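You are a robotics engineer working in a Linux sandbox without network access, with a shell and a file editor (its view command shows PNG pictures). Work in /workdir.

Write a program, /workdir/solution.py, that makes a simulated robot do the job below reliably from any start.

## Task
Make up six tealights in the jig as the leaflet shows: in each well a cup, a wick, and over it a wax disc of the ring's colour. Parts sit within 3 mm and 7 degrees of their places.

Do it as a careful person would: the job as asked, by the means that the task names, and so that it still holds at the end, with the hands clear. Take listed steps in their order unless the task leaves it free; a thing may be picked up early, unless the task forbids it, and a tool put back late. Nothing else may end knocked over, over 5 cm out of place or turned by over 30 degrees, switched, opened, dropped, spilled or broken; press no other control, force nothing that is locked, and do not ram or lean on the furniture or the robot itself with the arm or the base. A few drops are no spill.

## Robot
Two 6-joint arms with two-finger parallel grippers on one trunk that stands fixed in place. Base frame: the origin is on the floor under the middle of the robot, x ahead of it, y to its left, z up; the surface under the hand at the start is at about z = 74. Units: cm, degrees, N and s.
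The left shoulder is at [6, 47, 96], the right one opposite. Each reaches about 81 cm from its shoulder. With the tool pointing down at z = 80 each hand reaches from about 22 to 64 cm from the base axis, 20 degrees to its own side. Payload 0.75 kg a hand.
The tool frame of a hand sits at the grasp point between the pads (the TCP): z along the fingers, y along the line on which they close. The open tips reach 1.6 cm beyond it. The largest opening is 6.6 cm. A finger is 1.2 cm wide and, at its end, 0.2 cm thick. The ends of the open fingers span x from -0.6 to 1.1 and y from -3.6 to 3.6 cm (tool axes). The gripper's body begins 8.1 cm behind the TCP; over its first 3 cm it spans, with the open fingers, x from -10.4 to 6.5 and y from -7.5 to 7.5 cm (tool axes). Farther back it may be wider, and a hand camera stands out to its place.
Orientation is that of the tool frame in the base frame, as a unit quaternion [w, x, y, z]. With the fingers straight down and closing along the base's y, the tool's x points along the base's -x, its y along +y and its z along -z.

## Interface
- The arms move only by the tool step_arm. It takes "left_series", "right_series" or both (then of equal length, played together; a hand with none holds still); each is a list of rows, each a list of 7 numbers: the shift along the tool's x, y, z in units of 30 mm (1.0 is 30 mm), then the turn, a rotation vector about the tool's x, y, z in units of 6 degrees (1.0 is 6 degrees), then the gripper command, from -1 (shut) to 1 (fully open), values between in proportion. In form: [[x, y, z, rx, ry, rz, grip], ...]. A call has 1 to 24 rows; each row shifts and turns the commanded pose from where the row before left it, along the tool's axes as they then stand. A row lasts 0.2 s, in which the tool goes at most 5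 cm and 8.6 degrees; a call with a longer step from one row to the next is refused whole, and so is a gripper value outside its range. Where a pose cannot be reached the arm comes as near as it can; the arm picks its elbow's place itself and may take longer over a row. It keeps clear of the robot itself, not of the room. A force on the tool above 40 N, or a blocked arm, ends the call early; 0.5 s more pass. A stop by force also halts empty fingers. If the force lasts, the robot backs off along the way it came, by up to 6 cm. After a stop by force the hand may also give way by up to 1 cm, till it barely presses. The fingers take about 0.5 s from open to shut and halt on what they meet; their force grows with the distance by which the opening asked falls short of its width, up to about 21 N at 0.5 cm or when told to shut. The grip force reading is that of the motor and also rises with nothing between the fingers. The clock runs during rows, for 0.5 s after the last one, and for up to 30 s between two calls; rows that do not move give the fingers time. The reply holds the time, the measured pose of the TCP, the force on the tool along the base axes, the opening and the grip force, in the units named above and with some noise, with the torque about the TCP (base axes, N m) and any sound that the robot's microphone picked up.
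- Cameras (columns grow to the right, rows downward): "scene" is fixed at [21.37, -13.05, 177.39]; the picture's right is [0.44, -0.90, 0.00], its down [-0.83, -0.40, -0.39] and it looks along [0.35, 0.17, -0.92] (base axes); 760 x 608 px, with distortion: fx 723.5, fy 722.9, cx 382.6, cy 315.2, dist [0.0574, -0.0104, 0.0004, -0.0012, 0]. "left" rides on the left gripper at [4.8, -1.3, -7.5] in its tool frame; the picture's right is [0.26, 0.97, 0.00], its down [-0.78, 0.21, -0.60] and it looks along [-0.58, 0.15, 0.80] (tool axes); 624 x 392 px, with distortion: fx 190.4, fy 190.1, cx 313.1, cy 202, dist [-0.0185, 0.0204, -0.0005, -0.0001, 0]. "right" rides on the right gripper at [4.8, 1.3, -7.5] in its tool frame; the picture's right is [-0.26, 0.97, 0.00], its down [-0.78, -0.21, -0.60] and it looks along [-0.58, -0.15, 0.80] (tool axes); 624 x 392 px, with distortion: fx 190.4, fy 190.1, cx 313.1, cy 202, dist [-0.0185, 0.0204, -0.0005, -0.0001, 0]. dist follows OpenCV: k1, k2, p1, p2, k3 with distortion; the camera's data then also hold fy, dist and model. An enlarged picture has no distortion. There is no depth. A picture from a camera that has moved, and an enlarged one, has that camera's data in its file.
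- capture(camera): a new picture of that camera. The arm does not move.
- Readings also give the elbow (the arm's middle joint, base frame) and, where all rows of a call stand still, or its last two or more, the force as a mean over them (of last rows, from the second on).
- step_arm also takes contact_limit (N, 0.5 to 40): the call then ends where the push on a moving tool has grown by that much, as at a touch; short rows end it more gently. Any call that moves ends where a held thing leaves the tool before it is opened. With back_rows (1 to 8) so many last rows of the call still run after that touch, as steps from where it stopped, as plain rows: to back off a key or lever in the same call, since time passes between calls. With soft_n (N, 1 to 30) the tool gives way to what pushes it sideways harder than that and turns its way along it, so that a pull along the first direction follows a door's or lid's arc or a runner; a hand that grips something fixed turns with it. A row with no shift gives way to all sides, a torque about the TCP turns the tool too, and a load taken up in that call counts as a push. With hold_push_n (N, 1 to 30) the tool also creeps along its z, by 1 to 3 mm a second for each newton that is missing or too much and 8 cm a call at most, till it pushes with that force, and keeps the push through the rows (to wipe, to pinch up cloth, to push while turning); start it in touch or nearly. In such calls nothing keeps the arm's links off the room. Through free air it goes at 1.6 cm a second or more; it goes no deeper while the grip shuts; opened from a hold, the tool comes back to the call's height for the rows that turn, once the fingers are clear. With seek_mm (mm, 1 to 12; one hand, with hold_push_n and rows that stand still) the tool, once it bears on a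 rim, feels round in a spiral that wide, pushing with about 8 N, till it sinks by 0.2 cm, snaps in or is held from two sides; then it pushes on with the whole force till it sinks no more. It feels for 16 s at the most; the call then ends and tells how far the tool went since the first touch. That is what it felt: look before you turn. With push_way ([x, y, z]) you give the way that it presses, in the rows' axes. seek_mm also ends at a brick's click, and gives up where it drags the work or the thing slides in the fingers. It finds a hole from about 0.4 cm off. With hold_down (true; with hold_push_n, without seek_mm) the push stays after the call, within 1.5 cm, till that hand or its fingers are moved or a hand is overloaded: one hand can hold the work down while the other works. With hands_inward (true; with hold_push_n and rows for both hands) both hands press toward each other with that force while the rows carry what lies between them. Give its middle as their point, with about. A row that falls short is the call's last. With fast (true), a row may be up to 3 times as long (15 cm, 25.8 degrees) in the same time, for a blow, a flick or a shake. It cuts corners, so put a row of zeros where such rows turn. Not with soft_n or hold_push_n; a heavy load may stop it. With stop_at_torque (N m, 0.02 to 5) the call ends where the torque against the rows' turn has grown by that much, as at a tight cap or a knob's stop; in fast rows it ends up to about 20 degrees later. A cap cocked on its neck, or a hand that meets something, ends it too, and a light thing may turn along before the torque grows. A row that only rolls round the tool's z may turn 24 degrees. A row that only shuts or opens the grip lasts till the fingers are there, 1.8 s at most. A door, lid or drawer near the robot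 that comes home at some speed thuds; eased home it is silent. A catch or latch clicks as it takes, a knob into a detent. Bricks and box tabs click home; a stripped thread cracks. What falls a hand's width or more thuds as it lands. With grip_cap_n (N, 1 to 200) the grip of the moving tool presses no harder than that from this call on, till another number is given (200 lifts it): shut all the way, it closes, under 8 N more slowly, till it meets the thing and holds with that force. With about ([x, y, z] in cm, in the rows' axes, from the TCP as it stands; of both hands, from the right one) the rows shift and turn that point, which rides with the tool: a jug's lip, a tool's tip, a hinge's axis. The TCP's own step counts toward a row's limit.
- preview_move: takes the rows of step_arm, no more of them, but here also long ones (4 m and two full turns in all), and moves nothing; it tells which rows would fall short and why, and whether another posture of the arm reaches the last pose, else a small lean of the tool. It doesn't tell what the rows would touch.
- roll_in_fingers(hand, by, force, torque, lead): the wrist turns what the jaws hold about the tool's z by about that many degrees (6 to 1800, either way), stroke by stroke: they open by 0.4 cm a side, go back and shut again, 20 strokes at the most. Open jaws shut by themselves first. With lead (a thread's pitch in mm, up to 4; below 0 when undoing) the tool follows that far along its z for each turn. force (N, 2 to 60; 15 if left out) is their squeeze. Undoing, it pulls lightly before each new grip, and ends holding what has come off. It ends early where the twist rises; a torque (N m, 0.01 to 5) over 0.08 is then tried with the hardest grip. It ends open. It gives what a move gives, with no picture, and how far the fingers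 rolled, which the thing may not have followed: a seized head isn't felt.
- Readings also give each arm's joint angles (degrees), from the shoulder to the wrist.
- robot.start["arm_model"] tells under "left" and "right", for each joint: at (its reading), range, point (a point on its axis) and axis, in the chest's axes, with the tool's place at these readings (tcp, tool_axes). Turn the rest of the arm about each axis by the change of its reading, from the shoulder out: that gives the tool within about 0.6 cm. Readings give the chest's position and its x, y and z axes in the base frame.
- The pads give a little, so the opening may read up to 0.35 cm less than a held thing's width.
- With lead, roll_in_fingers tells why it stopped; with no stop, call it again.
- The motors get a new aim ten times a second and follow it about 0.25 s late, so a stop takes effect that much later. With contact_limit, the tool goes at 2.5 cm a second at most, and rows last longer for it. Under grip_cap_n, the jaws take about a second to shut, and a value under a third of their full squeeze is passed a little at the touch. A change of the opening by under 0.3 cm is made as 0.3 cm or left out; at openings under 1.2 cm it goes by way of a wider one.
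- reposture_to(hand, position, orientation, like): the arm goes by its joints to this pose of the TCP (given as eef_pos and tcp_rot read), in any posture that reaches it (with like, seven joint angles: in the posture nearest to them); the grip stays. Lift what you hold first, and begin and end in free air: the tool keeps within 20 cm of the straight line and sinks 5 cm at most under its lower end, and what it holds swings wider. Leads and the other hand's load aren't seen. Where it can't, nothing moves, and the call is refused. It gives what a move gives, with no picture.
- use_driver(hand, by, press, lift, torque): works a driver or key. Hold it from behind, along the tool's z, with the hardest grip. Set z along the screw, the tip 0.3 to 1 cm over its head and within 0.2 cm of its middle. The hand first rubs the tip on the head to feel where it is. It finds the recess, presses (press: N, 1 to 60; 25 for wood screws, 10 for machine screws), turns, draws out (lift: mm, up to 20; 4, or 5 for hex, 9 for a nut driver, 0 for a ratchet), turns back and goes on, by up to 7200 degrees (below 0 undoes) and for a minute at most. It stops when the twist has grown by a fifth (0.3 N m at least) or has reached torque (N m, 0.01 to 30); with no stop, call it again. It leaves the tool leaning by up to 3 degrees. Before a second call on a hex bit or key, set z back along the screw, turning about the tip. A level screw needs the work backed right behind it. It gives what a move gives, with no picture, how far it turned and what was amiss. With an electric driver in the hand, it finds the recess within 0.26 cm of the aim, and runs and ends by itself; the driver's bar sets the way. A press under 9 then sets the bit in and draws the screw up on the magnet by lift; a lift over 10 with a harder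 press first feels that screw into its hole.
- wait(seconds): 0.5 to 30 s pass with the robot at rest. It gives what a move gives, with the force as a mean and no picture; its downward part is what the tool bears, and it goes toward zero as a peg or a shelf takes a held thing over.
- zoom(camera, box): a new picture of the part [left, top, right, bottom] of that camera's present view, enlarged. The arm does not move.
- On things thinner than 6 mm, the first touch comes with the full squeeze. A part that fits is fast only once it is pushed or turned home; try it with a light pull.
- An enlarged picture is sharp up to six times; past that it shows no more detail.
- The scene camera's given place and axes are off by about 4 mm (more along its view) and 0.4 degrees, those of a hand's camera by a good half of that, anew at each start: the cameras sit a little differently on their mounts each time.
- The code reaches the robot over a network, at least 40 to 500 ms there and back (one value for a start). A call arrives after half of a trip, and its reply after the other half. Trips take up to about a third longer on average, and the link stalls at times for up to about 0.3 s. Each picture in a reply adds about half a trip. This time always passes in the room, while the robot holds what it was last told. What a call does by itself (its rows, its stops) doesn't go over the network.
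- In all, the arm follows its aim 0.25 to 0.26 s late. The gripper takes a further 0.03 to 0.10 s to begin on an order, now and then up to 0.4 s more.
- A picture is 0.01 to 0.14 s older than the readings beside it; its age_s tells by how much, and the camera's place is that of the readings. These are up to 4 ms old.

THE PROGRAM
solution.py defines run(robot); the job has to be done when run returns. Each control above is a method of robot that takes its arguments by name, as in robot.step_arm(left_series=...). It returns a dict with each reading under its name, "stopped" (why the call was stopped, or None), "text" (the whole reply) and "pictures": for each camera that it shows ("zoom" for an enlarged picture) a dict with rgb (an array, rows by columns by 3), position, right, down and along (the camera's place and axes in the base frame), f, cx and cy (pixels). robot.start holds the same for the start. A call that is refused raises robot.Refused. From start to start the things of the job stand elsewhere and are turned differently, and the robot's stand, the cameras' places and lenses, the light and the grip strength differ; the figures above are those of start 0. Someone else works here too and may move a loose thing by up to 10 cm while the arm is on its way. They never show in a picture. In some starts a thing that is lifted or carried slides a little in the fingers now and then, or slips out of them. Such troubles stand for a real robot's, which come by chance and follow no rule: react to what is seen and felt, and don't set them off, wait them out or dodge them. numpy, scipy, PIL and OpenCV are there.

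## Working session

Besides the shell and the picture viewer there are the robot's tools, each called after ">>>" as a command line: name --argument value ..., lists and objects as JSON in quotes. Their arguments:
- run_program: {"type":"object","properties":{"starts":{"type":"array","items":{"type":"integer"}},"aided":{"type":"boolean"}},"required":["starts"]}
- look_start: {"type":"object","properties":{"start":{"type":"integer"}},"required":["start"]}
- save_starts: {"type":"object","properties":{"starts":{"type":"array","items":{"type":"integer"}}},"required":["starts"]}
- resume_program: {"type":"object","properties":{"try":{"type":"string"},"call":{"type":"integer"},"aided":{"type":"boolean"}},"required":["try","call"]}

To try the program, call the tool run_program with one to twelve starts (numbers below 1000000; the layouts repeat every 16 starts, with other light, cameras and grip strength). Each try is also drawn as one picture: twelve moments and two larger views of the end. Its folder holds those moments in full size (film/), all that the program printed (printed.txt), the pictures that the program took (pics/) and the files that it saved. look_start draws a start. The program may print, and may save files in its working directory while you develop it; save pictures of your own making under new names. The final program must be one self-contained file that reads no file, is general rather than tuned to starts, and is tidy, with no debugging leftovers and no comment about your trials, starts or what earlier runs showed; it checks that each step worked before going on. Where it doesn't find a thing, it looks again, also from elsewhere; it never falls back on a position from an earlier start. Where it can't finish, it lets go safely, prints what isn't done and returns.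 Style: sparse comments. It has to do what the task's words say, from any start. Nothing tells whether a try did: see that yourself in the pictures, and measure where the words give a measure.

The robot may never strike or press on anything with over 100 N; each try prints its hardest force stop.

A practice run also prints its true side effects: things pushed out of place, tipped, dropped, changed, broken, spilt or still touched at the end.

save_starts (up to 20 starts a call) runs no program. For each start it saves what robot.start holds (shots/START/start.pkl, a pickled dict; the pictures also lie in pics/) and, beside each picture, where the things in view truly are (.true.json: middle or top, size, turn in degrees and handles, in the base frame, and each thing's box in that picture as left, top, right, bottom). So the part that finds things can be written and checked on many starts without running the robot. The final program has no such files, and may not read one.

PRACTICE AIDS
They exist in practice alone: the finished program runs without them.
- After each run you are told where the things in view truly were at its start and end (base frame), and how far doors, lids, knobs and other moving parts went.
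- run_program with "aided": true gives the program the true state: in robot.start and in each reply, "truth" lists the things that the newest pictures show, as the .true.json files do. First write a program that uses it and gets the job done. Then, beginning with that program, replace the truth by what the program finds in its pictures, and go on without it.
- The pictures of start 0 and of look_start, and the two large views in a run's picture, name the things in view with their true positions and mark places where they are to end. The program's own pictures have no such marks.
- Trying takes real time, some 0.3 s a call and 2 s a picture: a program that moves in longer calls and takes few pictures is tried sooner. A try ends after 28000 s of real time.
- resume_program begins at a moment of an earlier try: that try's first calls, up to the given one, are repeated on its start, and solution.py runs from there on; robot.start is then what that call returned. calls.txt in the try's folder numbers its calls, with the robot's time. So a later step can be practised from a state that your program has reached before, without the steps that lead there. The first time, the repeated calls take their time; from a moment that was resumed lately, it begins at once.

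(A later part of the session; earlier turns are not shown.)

```bash
cd /workdir && wc -l dev/*.py && cat build.sh && cat dev/p1_geom.py dev/p2_arm.py
```

```text
   54 dev/dbg.py
   25 dev/e1.py
   21 dev/e10.py
   27 dev/e11.py
   39 dev/e12.py
   23 dev/e13.py
   23 dev/e2.py
   31 dev/e3.py
   28 dev/e4.py
   50 dev/e5.py
   36 dev/e6.py
   50 dev/e7.py
   28 dev/e8.py
   29 dev/e9.py
   63 dev/kin.py
   26 dev/ld.py
  127 dev/p1_geom.py
  197 dev/p2_arm.py
  203 dev/p3_see.py
  202 dev/p4_parts.py
  249 dev/p5_plan.py
  160 dev/p6_job.py
  217 dev/p7_do.py
   25 dev/plot.py
   23 dev/vis0.py
 1956 total
#!/bin/sh
cd /workdir; cat dev/p[0-9]_*.py > solution.py
if [ -n "$1" ]; then cat dev/dbg.py dev/$1.py >> solution.py; fi
python3 -m py_compile solution.py
"""Make up six tealights in the jig: cups, then wicks, then wax discs. Lengths are in cm."""
from dataclasses import dataclass, replace
from itertools import product

import cv2
import numpy as np
from scipy.optimize import least_squares
from scipy.spatial.transform import Rotation

UP = np.array([0.0, 0.0, 1.0])
TABLE = 74.0
TOOL_DOWN = np.diag([-1.0, 1.0, -1.0])
rad, deg, norm = np.radians, np.degrees, np.linalg.norm


# ---------------------------------------------------------------- geometry

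def unit(v):
    v = np.asarray(v, float)
    return v / np.maximum(norm(v, axis=-1, keepdims=True), 1e-9)


def dot(a, b):
    return (a * b).sum(-1)


def turn(v):
    v = np.asarray(v, float)
    return Rotation.from_rotvec(v.reshape(-1, 3)).as_matrix().reshape(v.shape + (3,))


def about(axis, angle):
    return turn(np.asarray(angle, float)[..., None] * np.eye(3)[axis])


def rotvec(R):
    return Rotation.from_matrix(R).as_rotvec()


def angle_between(a, b):
    return deg(np.arccos(np.clip(dot(unit(a), unit(b)), -1, 1)))


def wrap(a):
    return (a + np.pi) % (2 * np.pi) - np.pi


def heading(a):
    a = np.asarray(a, float)
    return np.stack([np.cos(a), np.sin(a), 0 * a], -1)


def swing(a, b):
    """The shortest rotation that takes direction a to direction b."""
    return turn(unit(np.cross(a, b)) * rad(angle_between(a, b))[..., None])


def basis(n):
    u = unit(np.cross(n, [0.6, 0.48, 0.64]))
    return u, np.cross(n, u)


class Chain:
    """Waist, shoulder, elbow, forearm roll, wrist pitch and tool roll of one arm."""

    def __init__(self, model, chest):
        point = np.array(model['point']) + chest
        self.shoulder = point[1]
        self.upper = norm(point[3] - point[1])
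        self.fore = norm(point[5] - point[3])
        self.hand = norm(np.array(model['tcp']) + chest - point[5])
        rise = np.arcsin((point[3, 2] - point[1, 2]) / self.upper)
        self.lowest = rise + rad(model['at'][1] - model['range'][1][1])

    def links(self, q):
        waist = about(2, q[..., 0])
        elbow = self.shoulder + self.upper * (waist @ about(1, -q[..., 1]))[..., 0]
        fore = waist @ about(1, -q[..., 1] - q[..., 2])
        wrist = elbow + self.fore * fore[..., 0]
        rolled = fore @ about(0, q[..., 3])
        R = rolled @ about(1, q[..., 4] + np.pi / 2) @ about(2, q[..., 5])
        axes = [waist[..., 2], -waist[..., 1], -waist[..., 1], fore[..., 0], rolled[..., 1], R[..., 2]]
        return elbow, wrist, wrist + self.hand * R[..., 2], R, axes

    def pose(self, q):
        return self.links(q)[2:4]

    def levers(self, q, behind):
        """How a point so far behind the TCP moves with each joint."""
        elbow, wrist, tcp, R, axes = self.links(q)
        pivots = [self.shoulder, self.shoulder, elbow, wrist, wrist, wrist]
        return np.stack([np.cross(a, tcp - behind * R[..., 2] - o) for a, o in zip(axes, pivots)], -1)

    def joints(self, p, R):
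        w = p - self.hand * R[..., 2] - self.shoulder
        a, b = self.upper, self.fore
        span = np.minimum(norm(w, axis=-1), a + b - 1e-6)
        q0 = np.arctan2(w[..., 1], w[..., 0])
        q1 = np.arcsin(w[..., 2] / norm(w, axis=-1)) + np.arccos(
            np.clip((a * a + span ** 2 - b * b) / (2 * a * span), -1, 1))
        q2 = -np.arccos(np.clip((span ** 2 - a * a - b * b) / (2 * a * b), -1, 1))
        M = np.swapaxes(about(2, q0) @ about(1, -q1 - q2), -1, -2) @ R
        q3 = np.arctan2(M[..., 1, 2], -M[..., 2, 2])
        q4 = np.arccos(np.clip(M[..., 0, 2], -1, 1))
        q5 = np.arctan2(M[..., 0, 1], -M[..., 0, 0])
        return np.stack([q0, q1, q2, q3, q4, q5], -1)

    def margin(self, q):
        """Degrees left before a joint limit, full stretch or the wrist's singularity."""
        d = deg(q)
        return np.min([d[..., 1] - deg(self.lowest), (-d[..., 2] - 14) / 2, (d[..., 2] + 160) / 2,
                       (85 - abs(d[..., 3])) / 2, (d[..., 4] - 12) / 2, 124 - d[..., 4],
                       172 - abs(d[..., 5])], axis=0)

    def polar(self, p, R):
        """A pose as bearing, radius and height about the shoulder, the tool's lean and its roll."""
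        d = p - self.shoulder
        bearing = np.arctan2(d[1], d[0])
        local = about(2, -bearing) @ R
        lean = swing(-UP, local[:, 2])
        rest = TOOL_DOWN @ lean.T @ local
        return np.r_[bearing, np.hypot(d[0], d[1]), p[2], rotvec(lean)[:2], np.arctan2(rest[1, 0], rest[0, 0])]

    def cartesian(self, c):
        p = self.shoulder * [1, 1, 0] + c[..., 1:2] * heading(c[..., 0]) + c[..., 2:3] * UP
        lean = turn(np.concatenate([c[..., 3:5], 0 * c[..., :1]], -1))
        return p, about(2, c[..., 0]) @ lean @ TOOL_DOWN @ about(2, c[..., 5])


# ---------------------------------------------------------------- arms

# Cross-sections of a finger in the tool frame, from its tip back.
FINGER = np.array([[[x, y, z] for x in xs for y in ys] for z, xs, ys in (
    (1.6, (-0.6, 0.6), (0, 0.2)), (-4, (-1.7, 2.2), (0.2, 1.7)),
    (-4.1, (0, 2.4), (0.2, 2.9)), (-7, (-2.3, 3), (0.3, 3)))])


class Stopped(Exception):
    """A move ended early."""


class Arm:
    """One arm, with a fitted model of where its hand truly is and of the friction in its joints."""

    PRIOR = np.r_[rad([2.5] * 6), rad([0.1, 2, 2, 2, 2, 0.1]), [0.5] * 3, rad([0.3] * 3), [0.2] * 3, rad([0.3] * 3)]
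    LAG = rad([[-0.17, -0.74, -0.1, -0.13, -0.3, -0.15], [0.17, 0.16, 0.56, 0.13, 0.15, 0.15]])
    LAG_PER_CM = rad([[0, 0.021, 0, 0.08, 0.04, 0], [0, 0.051, 0, 0.08, 0.04, 0]])

    def __init__(self, robot, side):
        self.robot, self.side, self.outward = robot, side, 1 if side == 'left' else -1
        self.chain = Chain(robot.start['arm_model'][side], np.round(robot.start['chest position'], 1))
        self.fault, self.sightings = np.zeros(24), []
        self.extra_lag, self.way = np.zeros((2, 6)), np.zeros(6, int)
        self.read(robot.start)
        self.opening, self.aim, self.command, self.sent = 6.6, self.q, self.q, self.chain.pose(self.q)
        self.lens = robot.start['pictures'][side]
        p, R = self.chain.pose(self.q)
        self.mount = R.T @ (self.lens['position'] - p), R.T @ camera_axes(self.lens)

    def read(self, reply):
        R = Rotation.from_quat(np.roll(reply[self.side + '_tcp_rot'], -1)).as_matrix()
        self.q = self.chain.joints(np.array(reply[self.side + '_eef_pos']), R)
        self.width, self.force = reply[self.side + '_width'], np.array(reply[self.side + '_ft_force'])
        return reply

    def pose(self, q=None, fault=None):
        """The true pose of the tool: joint offsets, sag under the hand's weight and a shift of the base."""
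        q, x = self.q if q is None else q, self.fault if fault is None else fault
        p, R = self.chain.pose(q + x[:6] - x[6:12] * self.chain.levers(q, 13)[..., 2, :] / 30)
        base = turn(x[15:18])
        return (p - self.chain.shoulder) @ base.T + self.chain.shoulder + x[12:15], base @ R

    def camera(self, q=None, fault=None):
        x = self.fault if fault is None else fault
        p, R = self.pose(q, x)
        return p + R @ (self.mount[0] + x[18:21]), R @ turn(x[21:24]) @ self.mount[1]

    def solve(self, p, R):
        """The readings at which the tool truly has this pose."""
        q = goal = self.chain.joints(p, R)
        for _ in range(4):
            q = q + wrap(goal - self.chain.joints(*self.pose(q)))
        return q

    def within_reach(self, p, R):
        """The point, drawn toward the shoulder as far as it takes to reach it."""
        points = p + np.arange(20)[:, None] * unit((self.chain.shoulder - p) * [1, 1, 0])
        return points[np.argmax(self.chain.margin(self.solve(points, np.tile(R, (20, 1, 1)))) > -2)]

    def calibrate(self):
        q, position, axes = (np.array(column) for column in zip(*self.sightings))

        def misfit(x):
            p, R = self.camera(q, x)
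            spin = rotvec(R @ np.swapaxes(axes, 1, 2))
            shift = p - position + np.cross(spin, 12 * axes[..., 2])
            return np.r_[shift.ravel() / 0.03, spin.ravel() / rad(0.08), x / self.PRIOR]

        self.fault = least_squares(misfit, self.fault, x_scale=self.PRIOR, loss='soft_l1', f_scale=2).x

    def look(self, points=None):
        """A hand-camera picture, enlarged on the given points."""
        box = frame(self.lens, *self.camera(), points)
        picture = self.robot.zoom(camera=self.side, box=box)['pictures']['zoom']
        R = camera_axes(picture) @ self.mount[1].T
        self.q = self.chain.joints(picture['position'] - R @ self.mount[0], R)
        view, (p, R) = View.of(picture, *self.camera()), self.pose()
        view.tool = p, R
        for side in (-1, 1):
            for piece in (FINGER[:2], FINGER[1:]):
                view.hide(p + (piece.reshape(-1, 3) + [0, self.width / 2, 0]) * [1, side, 1] @ R.T, 0.008)
        return view

    def lag(self, q):
        """How far each joint trails its command, going down and going up."""
        return self.LAG + self.LAG_PER_CM * self.chain.levers(q, 13)[2] + self.extra_lag

    def sync(self):
        """Make the robot's commanded pose equal to the one kept here. Only for free air."""
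        command = self.q + self.lag(self.q).mean(0)
        p, R = self.chain.pose(command)
        orientation = np.roll(Rotation.from_matrix(R).as_quat(), 1)
        try:
            self.read(self.robot.reposture_to(hand=self.side, position=p.tolist(), orientation=orientation.tolist()))
        except self.robot.Refused:
            return
        self.aim, self.command, self.sent = self.q, command, (p, R)

    def send(self, commands, **options):
        rows, (p, R) = [], self.sent
        for command in commands:
            there, turned = self.chain.pose(command)
            count = int(max(norm(there - p) / 4.6, deg(norm(rotvec(R.T @ turned))) / 8)) + 1
            for there, turned in zip(*self.chain.pose(np.linspace(self.command, command, count + 1)[1:])):
                shift, spin = np.round(R.T @ (there - p), 2), np.round(deg(rotvec(R.T @ turned)), 2)
                rows.append([*shift / 3, *spin / 6, self.opening / 3.3 - 1])
                p, R = p + R @ shift, R @ turn(rad(spin))
            self.command, self.sent = command, (p, R)
        for batch in np.array_split(np.array(rows), (len(rows) + 23) // 24):
            reply = self.read(self.robot.step_arm(**{self.side + '_series': batch.tolist()}, **options))
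            if reply['stopped']:
                self.aim, self.command, self.sent = self.q, self.q, self.chain.pose(self.q)
                raise Stopped(reply['stopped'])

    def follow(self, path, learn=True, **options):
        """Run through joint readings, leading each moving joint by its friction."""
        commands, start = [], self.q
        for q in path:
            moving, lag = abs(q - self.aim) > 1e-5, self.lag(q)
            self.way = np.where(moving, q > self.aim, self.way)
            lead = np.where(moving, lag[self.way, range(6)], lag.mean(0))
            if not commands:
                commands.append(self.aim + 0.7 * lead + 0.3 * lag.mean(0))
            commands.append(q + lead)
            self.aim = q
        self.send(commands + commands[-1:], **options)
        if learn:
            moved = moving & ((self.q - start) * (2 * self.way - 1) > rad(0.5))
            self.extra_lag[self.way, range(6)] += 0.25 * moved * np.clip(self.aim - self.q, -0.008, 0.008)

    def move(self, points, R, step=2.0, **options):
        """Go straight to each point in turn."""
        path, (p0, R0) = [], self.pose(self.aim)
        for p in np.reshape(points, (-1, 3)):
            spin = rotvec(R @ R0.T)
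            share = eased(max(norm(p - p0) / step, deg(norm(spin)) / (2.5 * step)))
            path.extend(self.solve(p0 + share * (p - p0), turn(share * spin) @ R0))
            p0, R0 = p, R
        self.follow(path, **options)

    def sweep(self, stops, step=3.5):
        """Go round the shoulder through poses in polar form."""
        path, start = [], self.chain.polar(*self.pose(self.aim))
        for stop in stops:
            p, R = self.chain.cartesian(np.linspace(start, stop, 20))
            length = norm(np.diff(p, axis=0), axis=1).sum()
            spin = deg(norm(rotvec(R[1:] @ np.swapaxes(R[:-1], 1, 2)), axis=1)).sum()
            share = eased(max(length / step, spin / (2 * step)))
            path.extend(self.solve(*self.chain.cartesian(start + share * (stop - start))))
            start = stop
        self.follow(path)

    def travel(self, p, R, height=84.0):
        """Rise to the height, swing round and come down on the pose."""
        start, end = self.chain.polar(*self.pose(self.aim)), self.chain.polar(p, R)
        self.sweep([np.r_[c[:2], height, c[3:]] for c in (start, end) if c[2] < height - 0.3] + [end])

    def settle(self, p, sideways=0.08, upward=0.12, tries=8, point=np.zeros(3)):
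        """Nudge waist, shoulder and elbow till a point of the tool is at p; tells whether it got there."""
        weight, push = 1 / np.array([sideways, sideways, upward]), np.zeros((2, 6))
        for attempt in range(tries + 1):
            tcp, R = self.pose()
            miss = (p - tcp - R @ point) * weight
            there = max(norm(miss[:2]), abs(miss[2])) < 1
            if there or attempt == tries:
                self.aim = self.q
                return there
            J = self.chain.levers(self.q, -point[2]) * weight[:, None]
            masks = [np.r_[mask, 0, 0, 0] for mask in np.ndindex(2, 2, 2)][1:]
            steps = [mask * np.linalg.lstsq(J * mask, miss, rcond=None)[0] for mask in masks]
            step = min(steps, key=lambda s: norm(J @ s - miss) + 0.25 * np.count_nonzero(s))
            way, lag, self.aim = (step > 0).astype(int), self.lag(self.q), self.q + step
            self.send([self.aim + np.where(step, (lag + push)[way, range(6)], lag.mean(0))] * 2)
            short = (step != 0) * (self.aim - self.q)
            push[way, range(6)] += 0.6 * short + rad(0.04) * np.sign(step) * (short * step > 0.7 * step ** 2)

    def fingers(self, opening, force=200):
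        self.opening = opening
        self.send([self.command] * 2, grip_cap_n=force)

    def park(self):
        self.travel(*self.chain.cartesian(np.array([-self.outward * rad(66), 22, 98, 0, 0, 0])), 88)

    def come_round(self):
        """From far out to the side, fold in close to the base before swinging past the furniture there."""
        if self.outward * self.q[0] > rad(45):
            for bearing, radius, roll in ((90, 35, -90), (90, 11, -90), (0, 11, -90), (-20, 27, 0)):
                self.sweep([np.array([self.outward * rad(bearing), radius, 107, 0, 0, self.outward * rad(roll)])], 2.5)


def eased(count):
    """Shares of a way for about so many rows, slower at both ends."""
    t = np.linspace(0, 1, int(count * 1.25) + 3)[1:, None]
    return t - 0.6 * np.sin(2 * np.pi * t) / (2 * np.pi)
```

```bash
cd /workdir && cat dev/p3_see.py dev/p4_parts.py
```

```text
# ---------------------------------------------------------------- pictures

def camera_axes(picture):
    return Rotation.from_matrix(np.array([picture['right'], picture['down'], picture['along']]).T).as_matrix()


def frame(lens, position, axes, points):
    """The box in a camera's plain picture that holds the points."""
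    size = np.array(lens['rgb'].shape[1::-1], float)
    if points is None:
        return [0.0, 0.0, *size.tolist()]
    X = (np.reshape(points, (-1, 3)) - position) @ axes
    uv = X[:, :2] / np.maximum(X[:, 2:], 1) * lens['f'] + [lens['cx'], lens['cy']]
    low, high = np.clip(uv.min(0), 0, size), np.clip(uv.max(0), 0, size)
    half = size / 2 * np.clip(((high - low) / size).max(), 1 / 6, 1)
    middle = np.clip((low + high) / 2, half, size - half)
    return np.r_[middle - half, middle + half].tolist()


def cube(centre, half):
    return centre + half * (np.indices((2, 2, 2)).reshape(3, -1).T * 2 - 1)


@dataclass
class View:
    """An undistorted picture and the camera's place in the base frame."""
    image: np.ndarray
    position: np.ndarray
    axes: np.ndarray
    f: float
    centre: np.ndarray
    free: np.ndarray
    tool: tuple = None

    @classmethod
    def of(cls, picture, position, axes):
        image = cv2.GaussianBlur(picture['rgb'].astype(np.float32), (0, 0), 0.8)
        free = np.pad(np.ones(np.subtract(image.shape[:2], 6), np.uint8), 3)
        return cls(image, position, axes, picture['f'], np.array([picture['cx'], picture['cy']]), free)

    def hide(self, corners, margin):
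        """Leave out what lies behind a convex body."""
        hull = cv2.convexHull(np.clip(self.project(corners), -2e4, 2e4).round().astype(np.int32))
        cv2.fillConvexPoly(self.free, hull, 0)
        cv2.polylines(self.free, [hull], True, 0, int(2 * margin * self.f) + 3)

    def project(self, points):
        X = (points - self.position) @ self.axes
        return X[..., :2] / np.maximum(X[..., 2:], 0.1) * self.f + self.centre

    def shows(self, points):
        uv = np.clip(self.project(points), 0, np.subtract(self.free.shape[::-1], 1)).astype(int)
        return self.free[uv[..., 1], uv[..., 0]] > 0

    def colour(self, points):
        """Colours at a two-dimensional array of points."""
        uv = self.project(points).astype(np.float32)
        return cv2.remap(self.image, uv[..., 0], uv[..., 1], cv2.INTER_LINEAR, borderMode=cv2.BORDER_REPLICATE)

    def patch(self, centre, half, scale):
        """The view as a camera in the same place would see it, looking at the centre with so many pixels a cm."""
        ray, size = centre - self.position, int(half * scale)
        axes, f = swing(self.axes[:, 2], ray) @ self.axes, scale * norm(ray)
        pixels = np.indices((2 * size + 1,) * 2)[::-1].transpose(1, 2, 0) - size
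        points = centre + pixels @ axes.T[:2] / scale
        sharp = self.image
        if self.f > 1.5 * f:
            sharp = cv2.GaussianBlur(sharp, (0, 0), 0.4 * self.f / f)
        uv = self.project(points).astype(np.float32)
        image = cv2.remap(sharp, uv[..., 0], uv[..., 1], cv2.INTER_LINEAR, borderMode=cv2.BORDER_REPLICATE)
        return View(image, self.position, axes, f, np.array([size, size]), self.shows(points).astype(np.uint8))

    def grain(self):
        """The direction of the edges as a field of doubled angles, nearly regardless of their contrast."""
        root = np.sqrt(self.image + 10)
        gx, gy = (cv2.Sobel(root, cv2.CV_32F, *order, scale=1 / 8) for order in ((1, 0), (0, 1)))
        field = np.dstack([dot(gx, gx) - dot(gy, gy), 2 * dot(gx, gy)])
        return field / (norm(field, axis=-1, keepdims=True) + 0.02) * self.free[..., None]

    def edges(self, points, normals, span, polarity=None):
        """Offset along each normal to the best edge within the span, and that edge's contrast."""
        step = max(np.median(norm(points - self.position, axis=-1)) / self.f / 2, span / 16)
        count = int(span / step) + 1
        t = np.arange(-count - 2, count + 3) * step
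        profile = self.colour(points[:, None] + t[:, None] * normals[:, None])
        if polarity is None:
            contrast = norm(profile[:, 4:] - profile[:, :-4], axis=-1)
        else:
            value = profile[..., :2].max(-1)
            contrast = np.maximum((value[:, 4:] - value[:, :-4]) * polarity[:, None], 0)
        t = t[2:-2]
        peak = np.zeros_like(contrast)
        peak[:, 1:-1] = (contrast[:, 1:-1] >= contrast[:, 2:]) & (contrast[:, 1:-1] > contrast[:, :-2])
        merit = peak * contrast / (contrast + 25) * (1 - 0.4 * (t / t[-1]) ** 2)
        best, rows = np.clip(merit.argmax(1), 1, len(t) - 2), np.arange(len(points))
        a, b, c = contrast[rows, best - 1], contrast[rows, best], contrast[rows, best + 1]
        offset = t[best] + step * np.clip(0.5 * (a - c) / np.minimum(a - 2 * b + c, -1e-6), -0.5, 0.5)
        return offset, b * peak[rows, best] * self.shows(points)


def align(outline, p, R, views, spans, stiffness):
    """Move a thing's pose till its outline lies on the edges in the views. Also gives the share that matched."""
    p0, R0, stiffness = p, R, np.diag(stiffness)
    for span in spans:
        slopes, offsets, weights = [], [], []
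        for view in views:
            points, tangents, polarity = outline(p, R, view)
            if len(points):
                normals = unit(np.cross(points - view.position, tangents))
                offset, contrast = view.edges(points, normals, span, polarity)
                slopes.append(np.hstack([normals, np.cross(points - p, normals)]))
                offsets.append(offset)
                weights.append(np.clip((contrast - 5) / 15, 0, 1))
        if not slopes:
            return p, R, 0.0
        J, offset, weight = np.vstack(slopes), np.concatenate(offsets), np.concatenate(weights)
        drift, x = np.r_[p - p0, rotvec(R @ R0.T)], np.zeros(6)
        for scale in span * np.array([0.6, 0.3, 0.2, 0.15]):
            w = weight / (1 + ((offset - J @ x) / scale) ** 2) / span ** 2
            x = np.linalg.solve((J.T * w) @ J + stiffness, (J.T * w) @ offset - stiffness @ drift)
        p, R = p + x[:3], turn(x[3:]) @ R
    return p, R, float(np.mean(weight * np.exp(-((offset - J @ x) / (0.4 * span)) ** 2)))


class Scene:
    """The fixed camera."""

    def __init__(self, robot):
        self.robot, self.lens = robot, robot.start['pictures']['scene']
        self.position, self.axes = np.array(self.lens['position'], float), camera_axes(self.lens)

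    def look(self, points):
        reply = self.robot.zoom(camera='scene', box=frame(self.lens, self.position, self.axes, points))
        return View.of(reply['pictures']['zoom'], self.position, self.axes)

    def level(self, p, R, height):
        """Correct the camera's place so that a flat thing seen at this pose lies level at that height."""
        spin = swing(R[:, 2], UP)
        ray = spin @ (p - self.position)
        self.position, self.axes = self.position + ray * ((height - self.position[2]) / ray[2] - 1), spin @ self.axes
        return self.position + ray, spin @ R


# ---------------------------------------------------------------- the jig

class Jig:
    HALF = np.array([10.2, 6.9])
    TOP = TABLE + 2.2
    WELLS = np.array([[x, y, 0] for x in (-6.6, 0, 6.6) for y in (-3.3, 3.3)])
    RING, DEPTH = (2.2, 2.7), 0.6
    GYRATION, STEP = 6.5, 0.75

    def __init__(self):
        self.p, self.R = None, None

    @property
    def yaw(self):
        return np.arctan2(self.R[1, 0], self.R[0, 0])

    @property
    def wells(self):
        return self.p + self.WELLS @ self.R.T

    def bounds(self, margin=0.0):
        return self.p + cube(0, np.r_[self.HALF - 0.8 + margin, 0]) @ self.R.T

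    def outline(self, p, R, view):
        angle = np.linspace(0, 2 * np.pi, 48, endpoint=False)
        out, along = heading(angle) @ R.T, heading(angle + np.pi / 2) @ R.T
        points = (p + self.WELLS @ R.T)[:, None, None] + np.reshape(self.RING, (2, 1, 1)) * out
        tangents = np.broadcast_to(along, points.shape).reshape(-1, 3)
        polarity = np.broadcast_to([[1], [-1]], points.shape[:-1]).ravel()
        seen = view.shows(points).ravel()
        return points.reshape(-1, 3)[seen], tangents[seen], polarity[seen]

    def search(self, view, centre, reach, yaws):
        """The level pose near the centre at which six bright rings show best."""
        pitch, count = 0.15, int((reach + 11) / 0.15)
        grid = np.indices((2 * count + 1,) * 2).transpose(1, 2, 0) - count
        points = np.dstack([centre[:2] + grid * pitch, np.full(grid.shape[:2], self.TOP)])
        value = np.log(view.colour(points)[..., :2].max(-1) + 20)
        offsets = np.indices((47, 47)).transpose(1, 2, 0) - 23
        radius, sector = norm(offsets, axis=-1) * pitch, np.arctan2(offsets[..., 1], offsets[..., 0]) // (np.pi / 4) % 8
        rings = 0
        for k in range(8):
            band, outside = (abs(radius - 2.45) < 0.17) & (sector == k), (abs(radius - 3.05) < 0.17) & (sector == k)
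            rings += np.clip(cv2.filter2D(value, -1, band / band.sum() - outside / outside.sum()), -0.2, 0.4) / 3.2
        rings *= view.shows(points)
        inner = int(reach / pitch)
        scores = []
        for yaw in yaws:
            corners = np.round((self.WELLS @ about(2, yaw).T)[:, :2] / pitch).astype(int) + count - inner
            scores.append(np.mean([rings[i:i + 2 * inner + 1, j:j + 2 * inner + 1] for i, j in corners], 0))
        k, i, j = np.unravel_index(np.argmax(scores), np.shape(scores))
        return points[i + count - inner, j + count - inner], about(2, yaws[k]), scores[k][i, j]

    def fit(self, views, p, R, spans=(0.4, 0.25, 0.12, 0.06, 0.04), stiffness=(1, 1, 1, 400, 400, 100)):
        return align(self.outline, p, R, views, spans, stiffness)

    def place(self, p, R):
        self.p, self.R = p, about(2, np.arctan2(R[1, 0], R[0, 0]))


# ---------------------------------------------------------------- parts

@dataclass(eq=False)
class Shape:
    """A turned part. Its pose is the middle of its underside and the direction of its axis."""
    name: str
    radius: float
    height: float
    circles: tuple
    openings: tuple  # of the fingers: ready and holding
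    squeeze: float
    uncovered: float  # how much of it the fingertips should leave free
    seat: float  # its height over the floor of a well
    drop: float  # the most that it may fall into its seat

    def outline(self, p, R, view):
        """Points and tangents of the edges that the view can show."""
        axis, eye = R[:, 2], view.position - p
        front = unit(eye - (eye @ axis) * axis)
        side, above, away = np.cross(axis, front), eye @ axis, eye @ front
        points, tangents = [], []
        for radius, height, kind in self.circles:
            angle = np.linspace(0, 2 * np.pi, int(12 + 24 * radius), endpoint=False)[:, None]
            out = np.cos(angle) * front + np.sin(angle) * side
            point, facing = radius * out + height * axis, np.cos(angle[:, 0]) * away > radius
            mouth = point + (eye - point) * (self.height - height) / max(above - height, 1e-3)
            seen = {'top': facing | (above > height), 'bottom': facing | (above < height),
                    'on top': above > height + 0.2 * away, 'beneath': above < height - 0.2 * away,
                    'inside': norm(mouth - self.height * axis, axis=1) < self.radius - 0.1,
                    'plate': True}[kind] & np.ones(len(point), bool)
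            points.append(point[seen])
            tangents.append(np.cross(axis, out)[seen])
        radius, low = (STEM, 0.45) if self is WICK else (self.radius, 0.1)
        if away > 1.5 * radius:
            count = int(8 * (self.height - low) * away / norm(eye)) + 1
            heights = np.linspace(low, self.height - 0.1, count + 2)[1:-1, None]
            for sign in (-1, 1):
                out = radius / away * front + sign * np.sqrt(1 - (radius / away) ** 2) * side
                points.append(radius * out + heights * axis)
                tangents.append(np.tile(axis, (count, 1)))
        if self is WICK:
            onward = unit(np.cross(side, eye - self.height * axis))
            onward, angle = onward * np.sign(onward @ axis + 1e-9), rad([[-45], [-15], [15], [45]])
            points.append((self.height - STEM) * axis + STEM * (np.cos(angle) * onward + np.sin(angle) * side))
            tangents.append(np.cos(angle) * side - np.sin(angle) * onward)
        points, tangents = p + np.vstack(points), np.vstack(tangents)
        seen = view.shows(points)
        return points[seen], tangents[seen], None


STEM = 0.115
CUP = Shape('cup', 1.89, 1.5, ((1.89, 1.5, 'top'), (1.84, 0.06, 'bottom'), (1.81, 0.11, 'inside'), (0.89, 0.17, 'inside')),
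            openings=(5.0, 3.7), squeeze=4, uncovered=0.6, seat=0, drop=0.35)
WICK = Shape('wick', 0.75, 3.4, ((0.75, 0.05, 'plate'),),
             openings=(1.4, 0.2), squeeze=8, uncovered=0, seat=0.1, drop=0.25)
DISC = Shape('disc', 1.7, 1.2, ((1.7, 1.14, 'top'), (1.7, 0.08, 'bottom'), (0.22, 1.2, 'on top')),
             openings=(4.6, 3.3), squeeze=8, uncovered=0.5, seat=0.2, drop=1.1)


@dataclass(eq=False)
class Part:
    shape: Shape
    p: np.ndarray
    R: np.ndarray
    score: float = 0.0
    colour: str = ''

    @property
    def axis(self):
        return self.R[:, 2]

    @property
    def middle(self):
        return self.p + self.axis * self.shape.height / 2

    @property
    def tilt(self):
        return angle_between(self.axis, UP)

    def surface(self):
        """Points on the part's outside."""
        shape, out = self.shape, heading(np.arange(48) * np.pi / 24) @ self.R.T
        rings = {WICK: [(0, h) for h in np.linspace(0, WICK.height, 18)], CUP: [(CUP.radius, CUP.height)],
                 DISC: [(r, DISC.height) for r in np.linspace(DISC.radius, 0.3, 4)]}[shape]
        return self.p + np.vstack([r * out + h * self.axis for r, h in [(shape.radius, 0)] + rings])

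    def carried(self, p, R):
        """The part moved from a thing's own frame into the base frame."""
        return replace(self, p=p + R @ self.p, R=R @ self.R)

    def relative(self, p, R):
        return self.carried(-R.T @ p, R.T)


def cone(*rings):
    """Directions given as rings of (tilt, count)."""
    return np.vstack([np.sin(rad(tilt)) * heading(np.arange(count) * 2 * np.pi / count) + np.cos(rad(tilt)) * UP
                      for tilt, count in rings])


USUAL_AXES = {CUP: cone((0, 1), (24, 8)), DISC: cone((0, 1), (26, 8)), WICK: cone((0, 1), (42, 16), (101, 36))}
ANY_AXES = {CUP: cone((0, 1), (24, 8), (55, 12), (90, 24), (125, 12), (156, 8), (180, 1)),
            DISC: cone((0, 1), (26, 8), (55, 12), (90, 24)),
            WICK: cone((0, 1), (14, 6), (28, 12), (42, 16), (60, 24), (80, 30), (101, 36), (125, 24))}


def upright(axis):
    """A frame with this z axis and a level y axis."""
    side = unit(np.cross(UP, axis + [1e-4, 0, 0]))
    return np.stack([np.cross(side, axis), side, axis], -1)


def match(shape, axes, view, centre, reach, count):
    """The poses within reach of the centre whose outlines best follow the view's edges."""
    scale = 11
    patch = view.patch(centre, reach + 2.8, scale)
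    field, size = cv2.GaussianBlur(patch.grain(), (0, 0), 0.8), 29
    whole = View(None, patch.position, patch.axes, patch.f, patch.centre, np.ones_like(patch.free))
    scores = []
    for axis in axes:
        points, tangents, _ = shape.outline(centre - axis * shape.height / 2, upright(axis), whole)
        uv = patch.project(points)
        along = patch.project(points + 0.01 * tangents) - uv
        angle = 2 * np.arctan2(along[:, 1], along[:, 0])
        u, v = np.clip(np.round(uv - patch.centre).astype(int) + size, 0, 2 * size).T
        template = np.zeros((2 * size + 1, 2 * size + 1, 2), np.float32)
        np.add.at(template, (v, u), -np.c_[np.cos(angle), np.sin(angle)] / (len(points) + 10))
        scores.append(cv2.matchTemplate(field, template, cv2.TM_CCORR))
    scores, found = np.array(scores), []
    for _ in range(count):
        k, v, u = np.unravel_index(scores.argmax(), scores.shape)
        middle = centre + patch.axes[:, :2] @ (np.array([u, v]) + size - patch.centre) / scale
        found.append(Part(shape, middle - axes[k] * shape.height / 2, upright(axes[k]), float(scores[k, v, u])))
        near = 5 if reach < 3 else 12
        scores[angle_between(axes, axes[k]) < (12 if reach < 3 else 181), max(v - near, 0):v + near + 1,
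               max(u - near, 0):u + near + 1] = -1
    return found


def agreement(part, views):
    """How well the edges in the views run along the part's outline, from 0 to 1."""
    values = []
    for view in views:
        scale = min(20, view.f / norm(part.middle - view.position))
        patch = view.patch(part.middle, 2.6, scale)
        points, tangents, _ = part.shape.outline(part.p, part.R, patch)
        uv = patch.project(points)
        along = patch.project(points + 0.01 * tangents) - uv
        angle = 2 * np.arctan2(along[:, 1], along[:, 0])
        field = cv2.GaussianBlur(patch.grain(), (0, 0), 0.7)[tuple(np.round(uv[:, ::-1]).astype(int).T)]
        values.append(-dot(field, np.c_[np.cos(angle), np.sin(angle)]))
    values = np.concatenate(values)
    return float(values.sum() / (len(values) + 4 * len(views)))


def refine(part, views, spans=(0.3, 0.18, 0.1, 0.06), stiffness=(4, 4, 4, 10, 10, 10)):
    p, R, _ = align(part.shape.outline, part.p, part.R, views, spans, stiffness)
    part = replace(part, p=p, R=R)
    return replace(part, score=agreement(part, views))


def face(part, view):
    """Log colours over the end of a cup or disc that is turned to the camera."""
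    end = part.middle + np.sign(part.axis @ (view.position - part.middle)) * part.axis * part.shape.height / 2
    points = end + np.linspace(0.55, 1.35, 4)[:, None, None] * (heading(np.arange(16) * np.pi / 8) @ part.R.T)
    return np.log(view.colour(points) + 5)[view.shows(points)]


def colour_name(redness):
    return 'red' if redness > 0.22 else 'green' if redness < -0.14 else 'cream'


def plausible(part, view):
    """Whether the colours fit: a stem is a pale yellow ridge, wax is even, a cup is uneven and grey."""
    if part.shape is WICK:
        side = unit(np.cross(part.axis, view.position - part.p))
        points = part.p + np.linspace(1, 3.2, 12)[:, None, None] * part.axis
        points = points + np.array([[-1], [1], [-0.28], [0.28], [-0.06], [0], [0.06]]) * side
        colours = np.log(view.colour(points) + 5)[view.shows(points[:, 5])]
        red, yellow = colours[..., 0], colours[..., :2].mean(-1) - colours[..., 2]
        brighter = red[:, 4:].max(1) - np.minimum(red[:, :2].max(1), red[:, 2:4].max(1))
        yellower = yellow[:, 4:].max(1) - yellow[:, 2:4].max(1)
        return len(colours) > 3 and np.mean((brighter > 0) & (yellower > 0.035)) > 0.4
    colours = face(part, view)
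    if len(colours) < 16:
        return False
    spread = np.subtract(*np.percentile(colours[:, 1], (88, 12)))
    if part.shape is DISC:
        return spread < 0.08
    bright = np.exp(np.percentile(colours[:, 1], 70)) > 0.45 * np.percentile(view.image[::8, ::8, 1], 90)
    return bright and spread > 0.08 and np.ptp(np.median(colours, 0)) < 0.3


def distinct(parts):
    """The best of each cluster of sightings."""
    kept = []
    for part in sorted(parts, key=lambda part: 0.08 * (part.tilt > 10) - part.score):
        if all(norm((part.middle - other.middle)[:2]) > 1.9 for other in kept):
            kept.append(part)
    return kept
```

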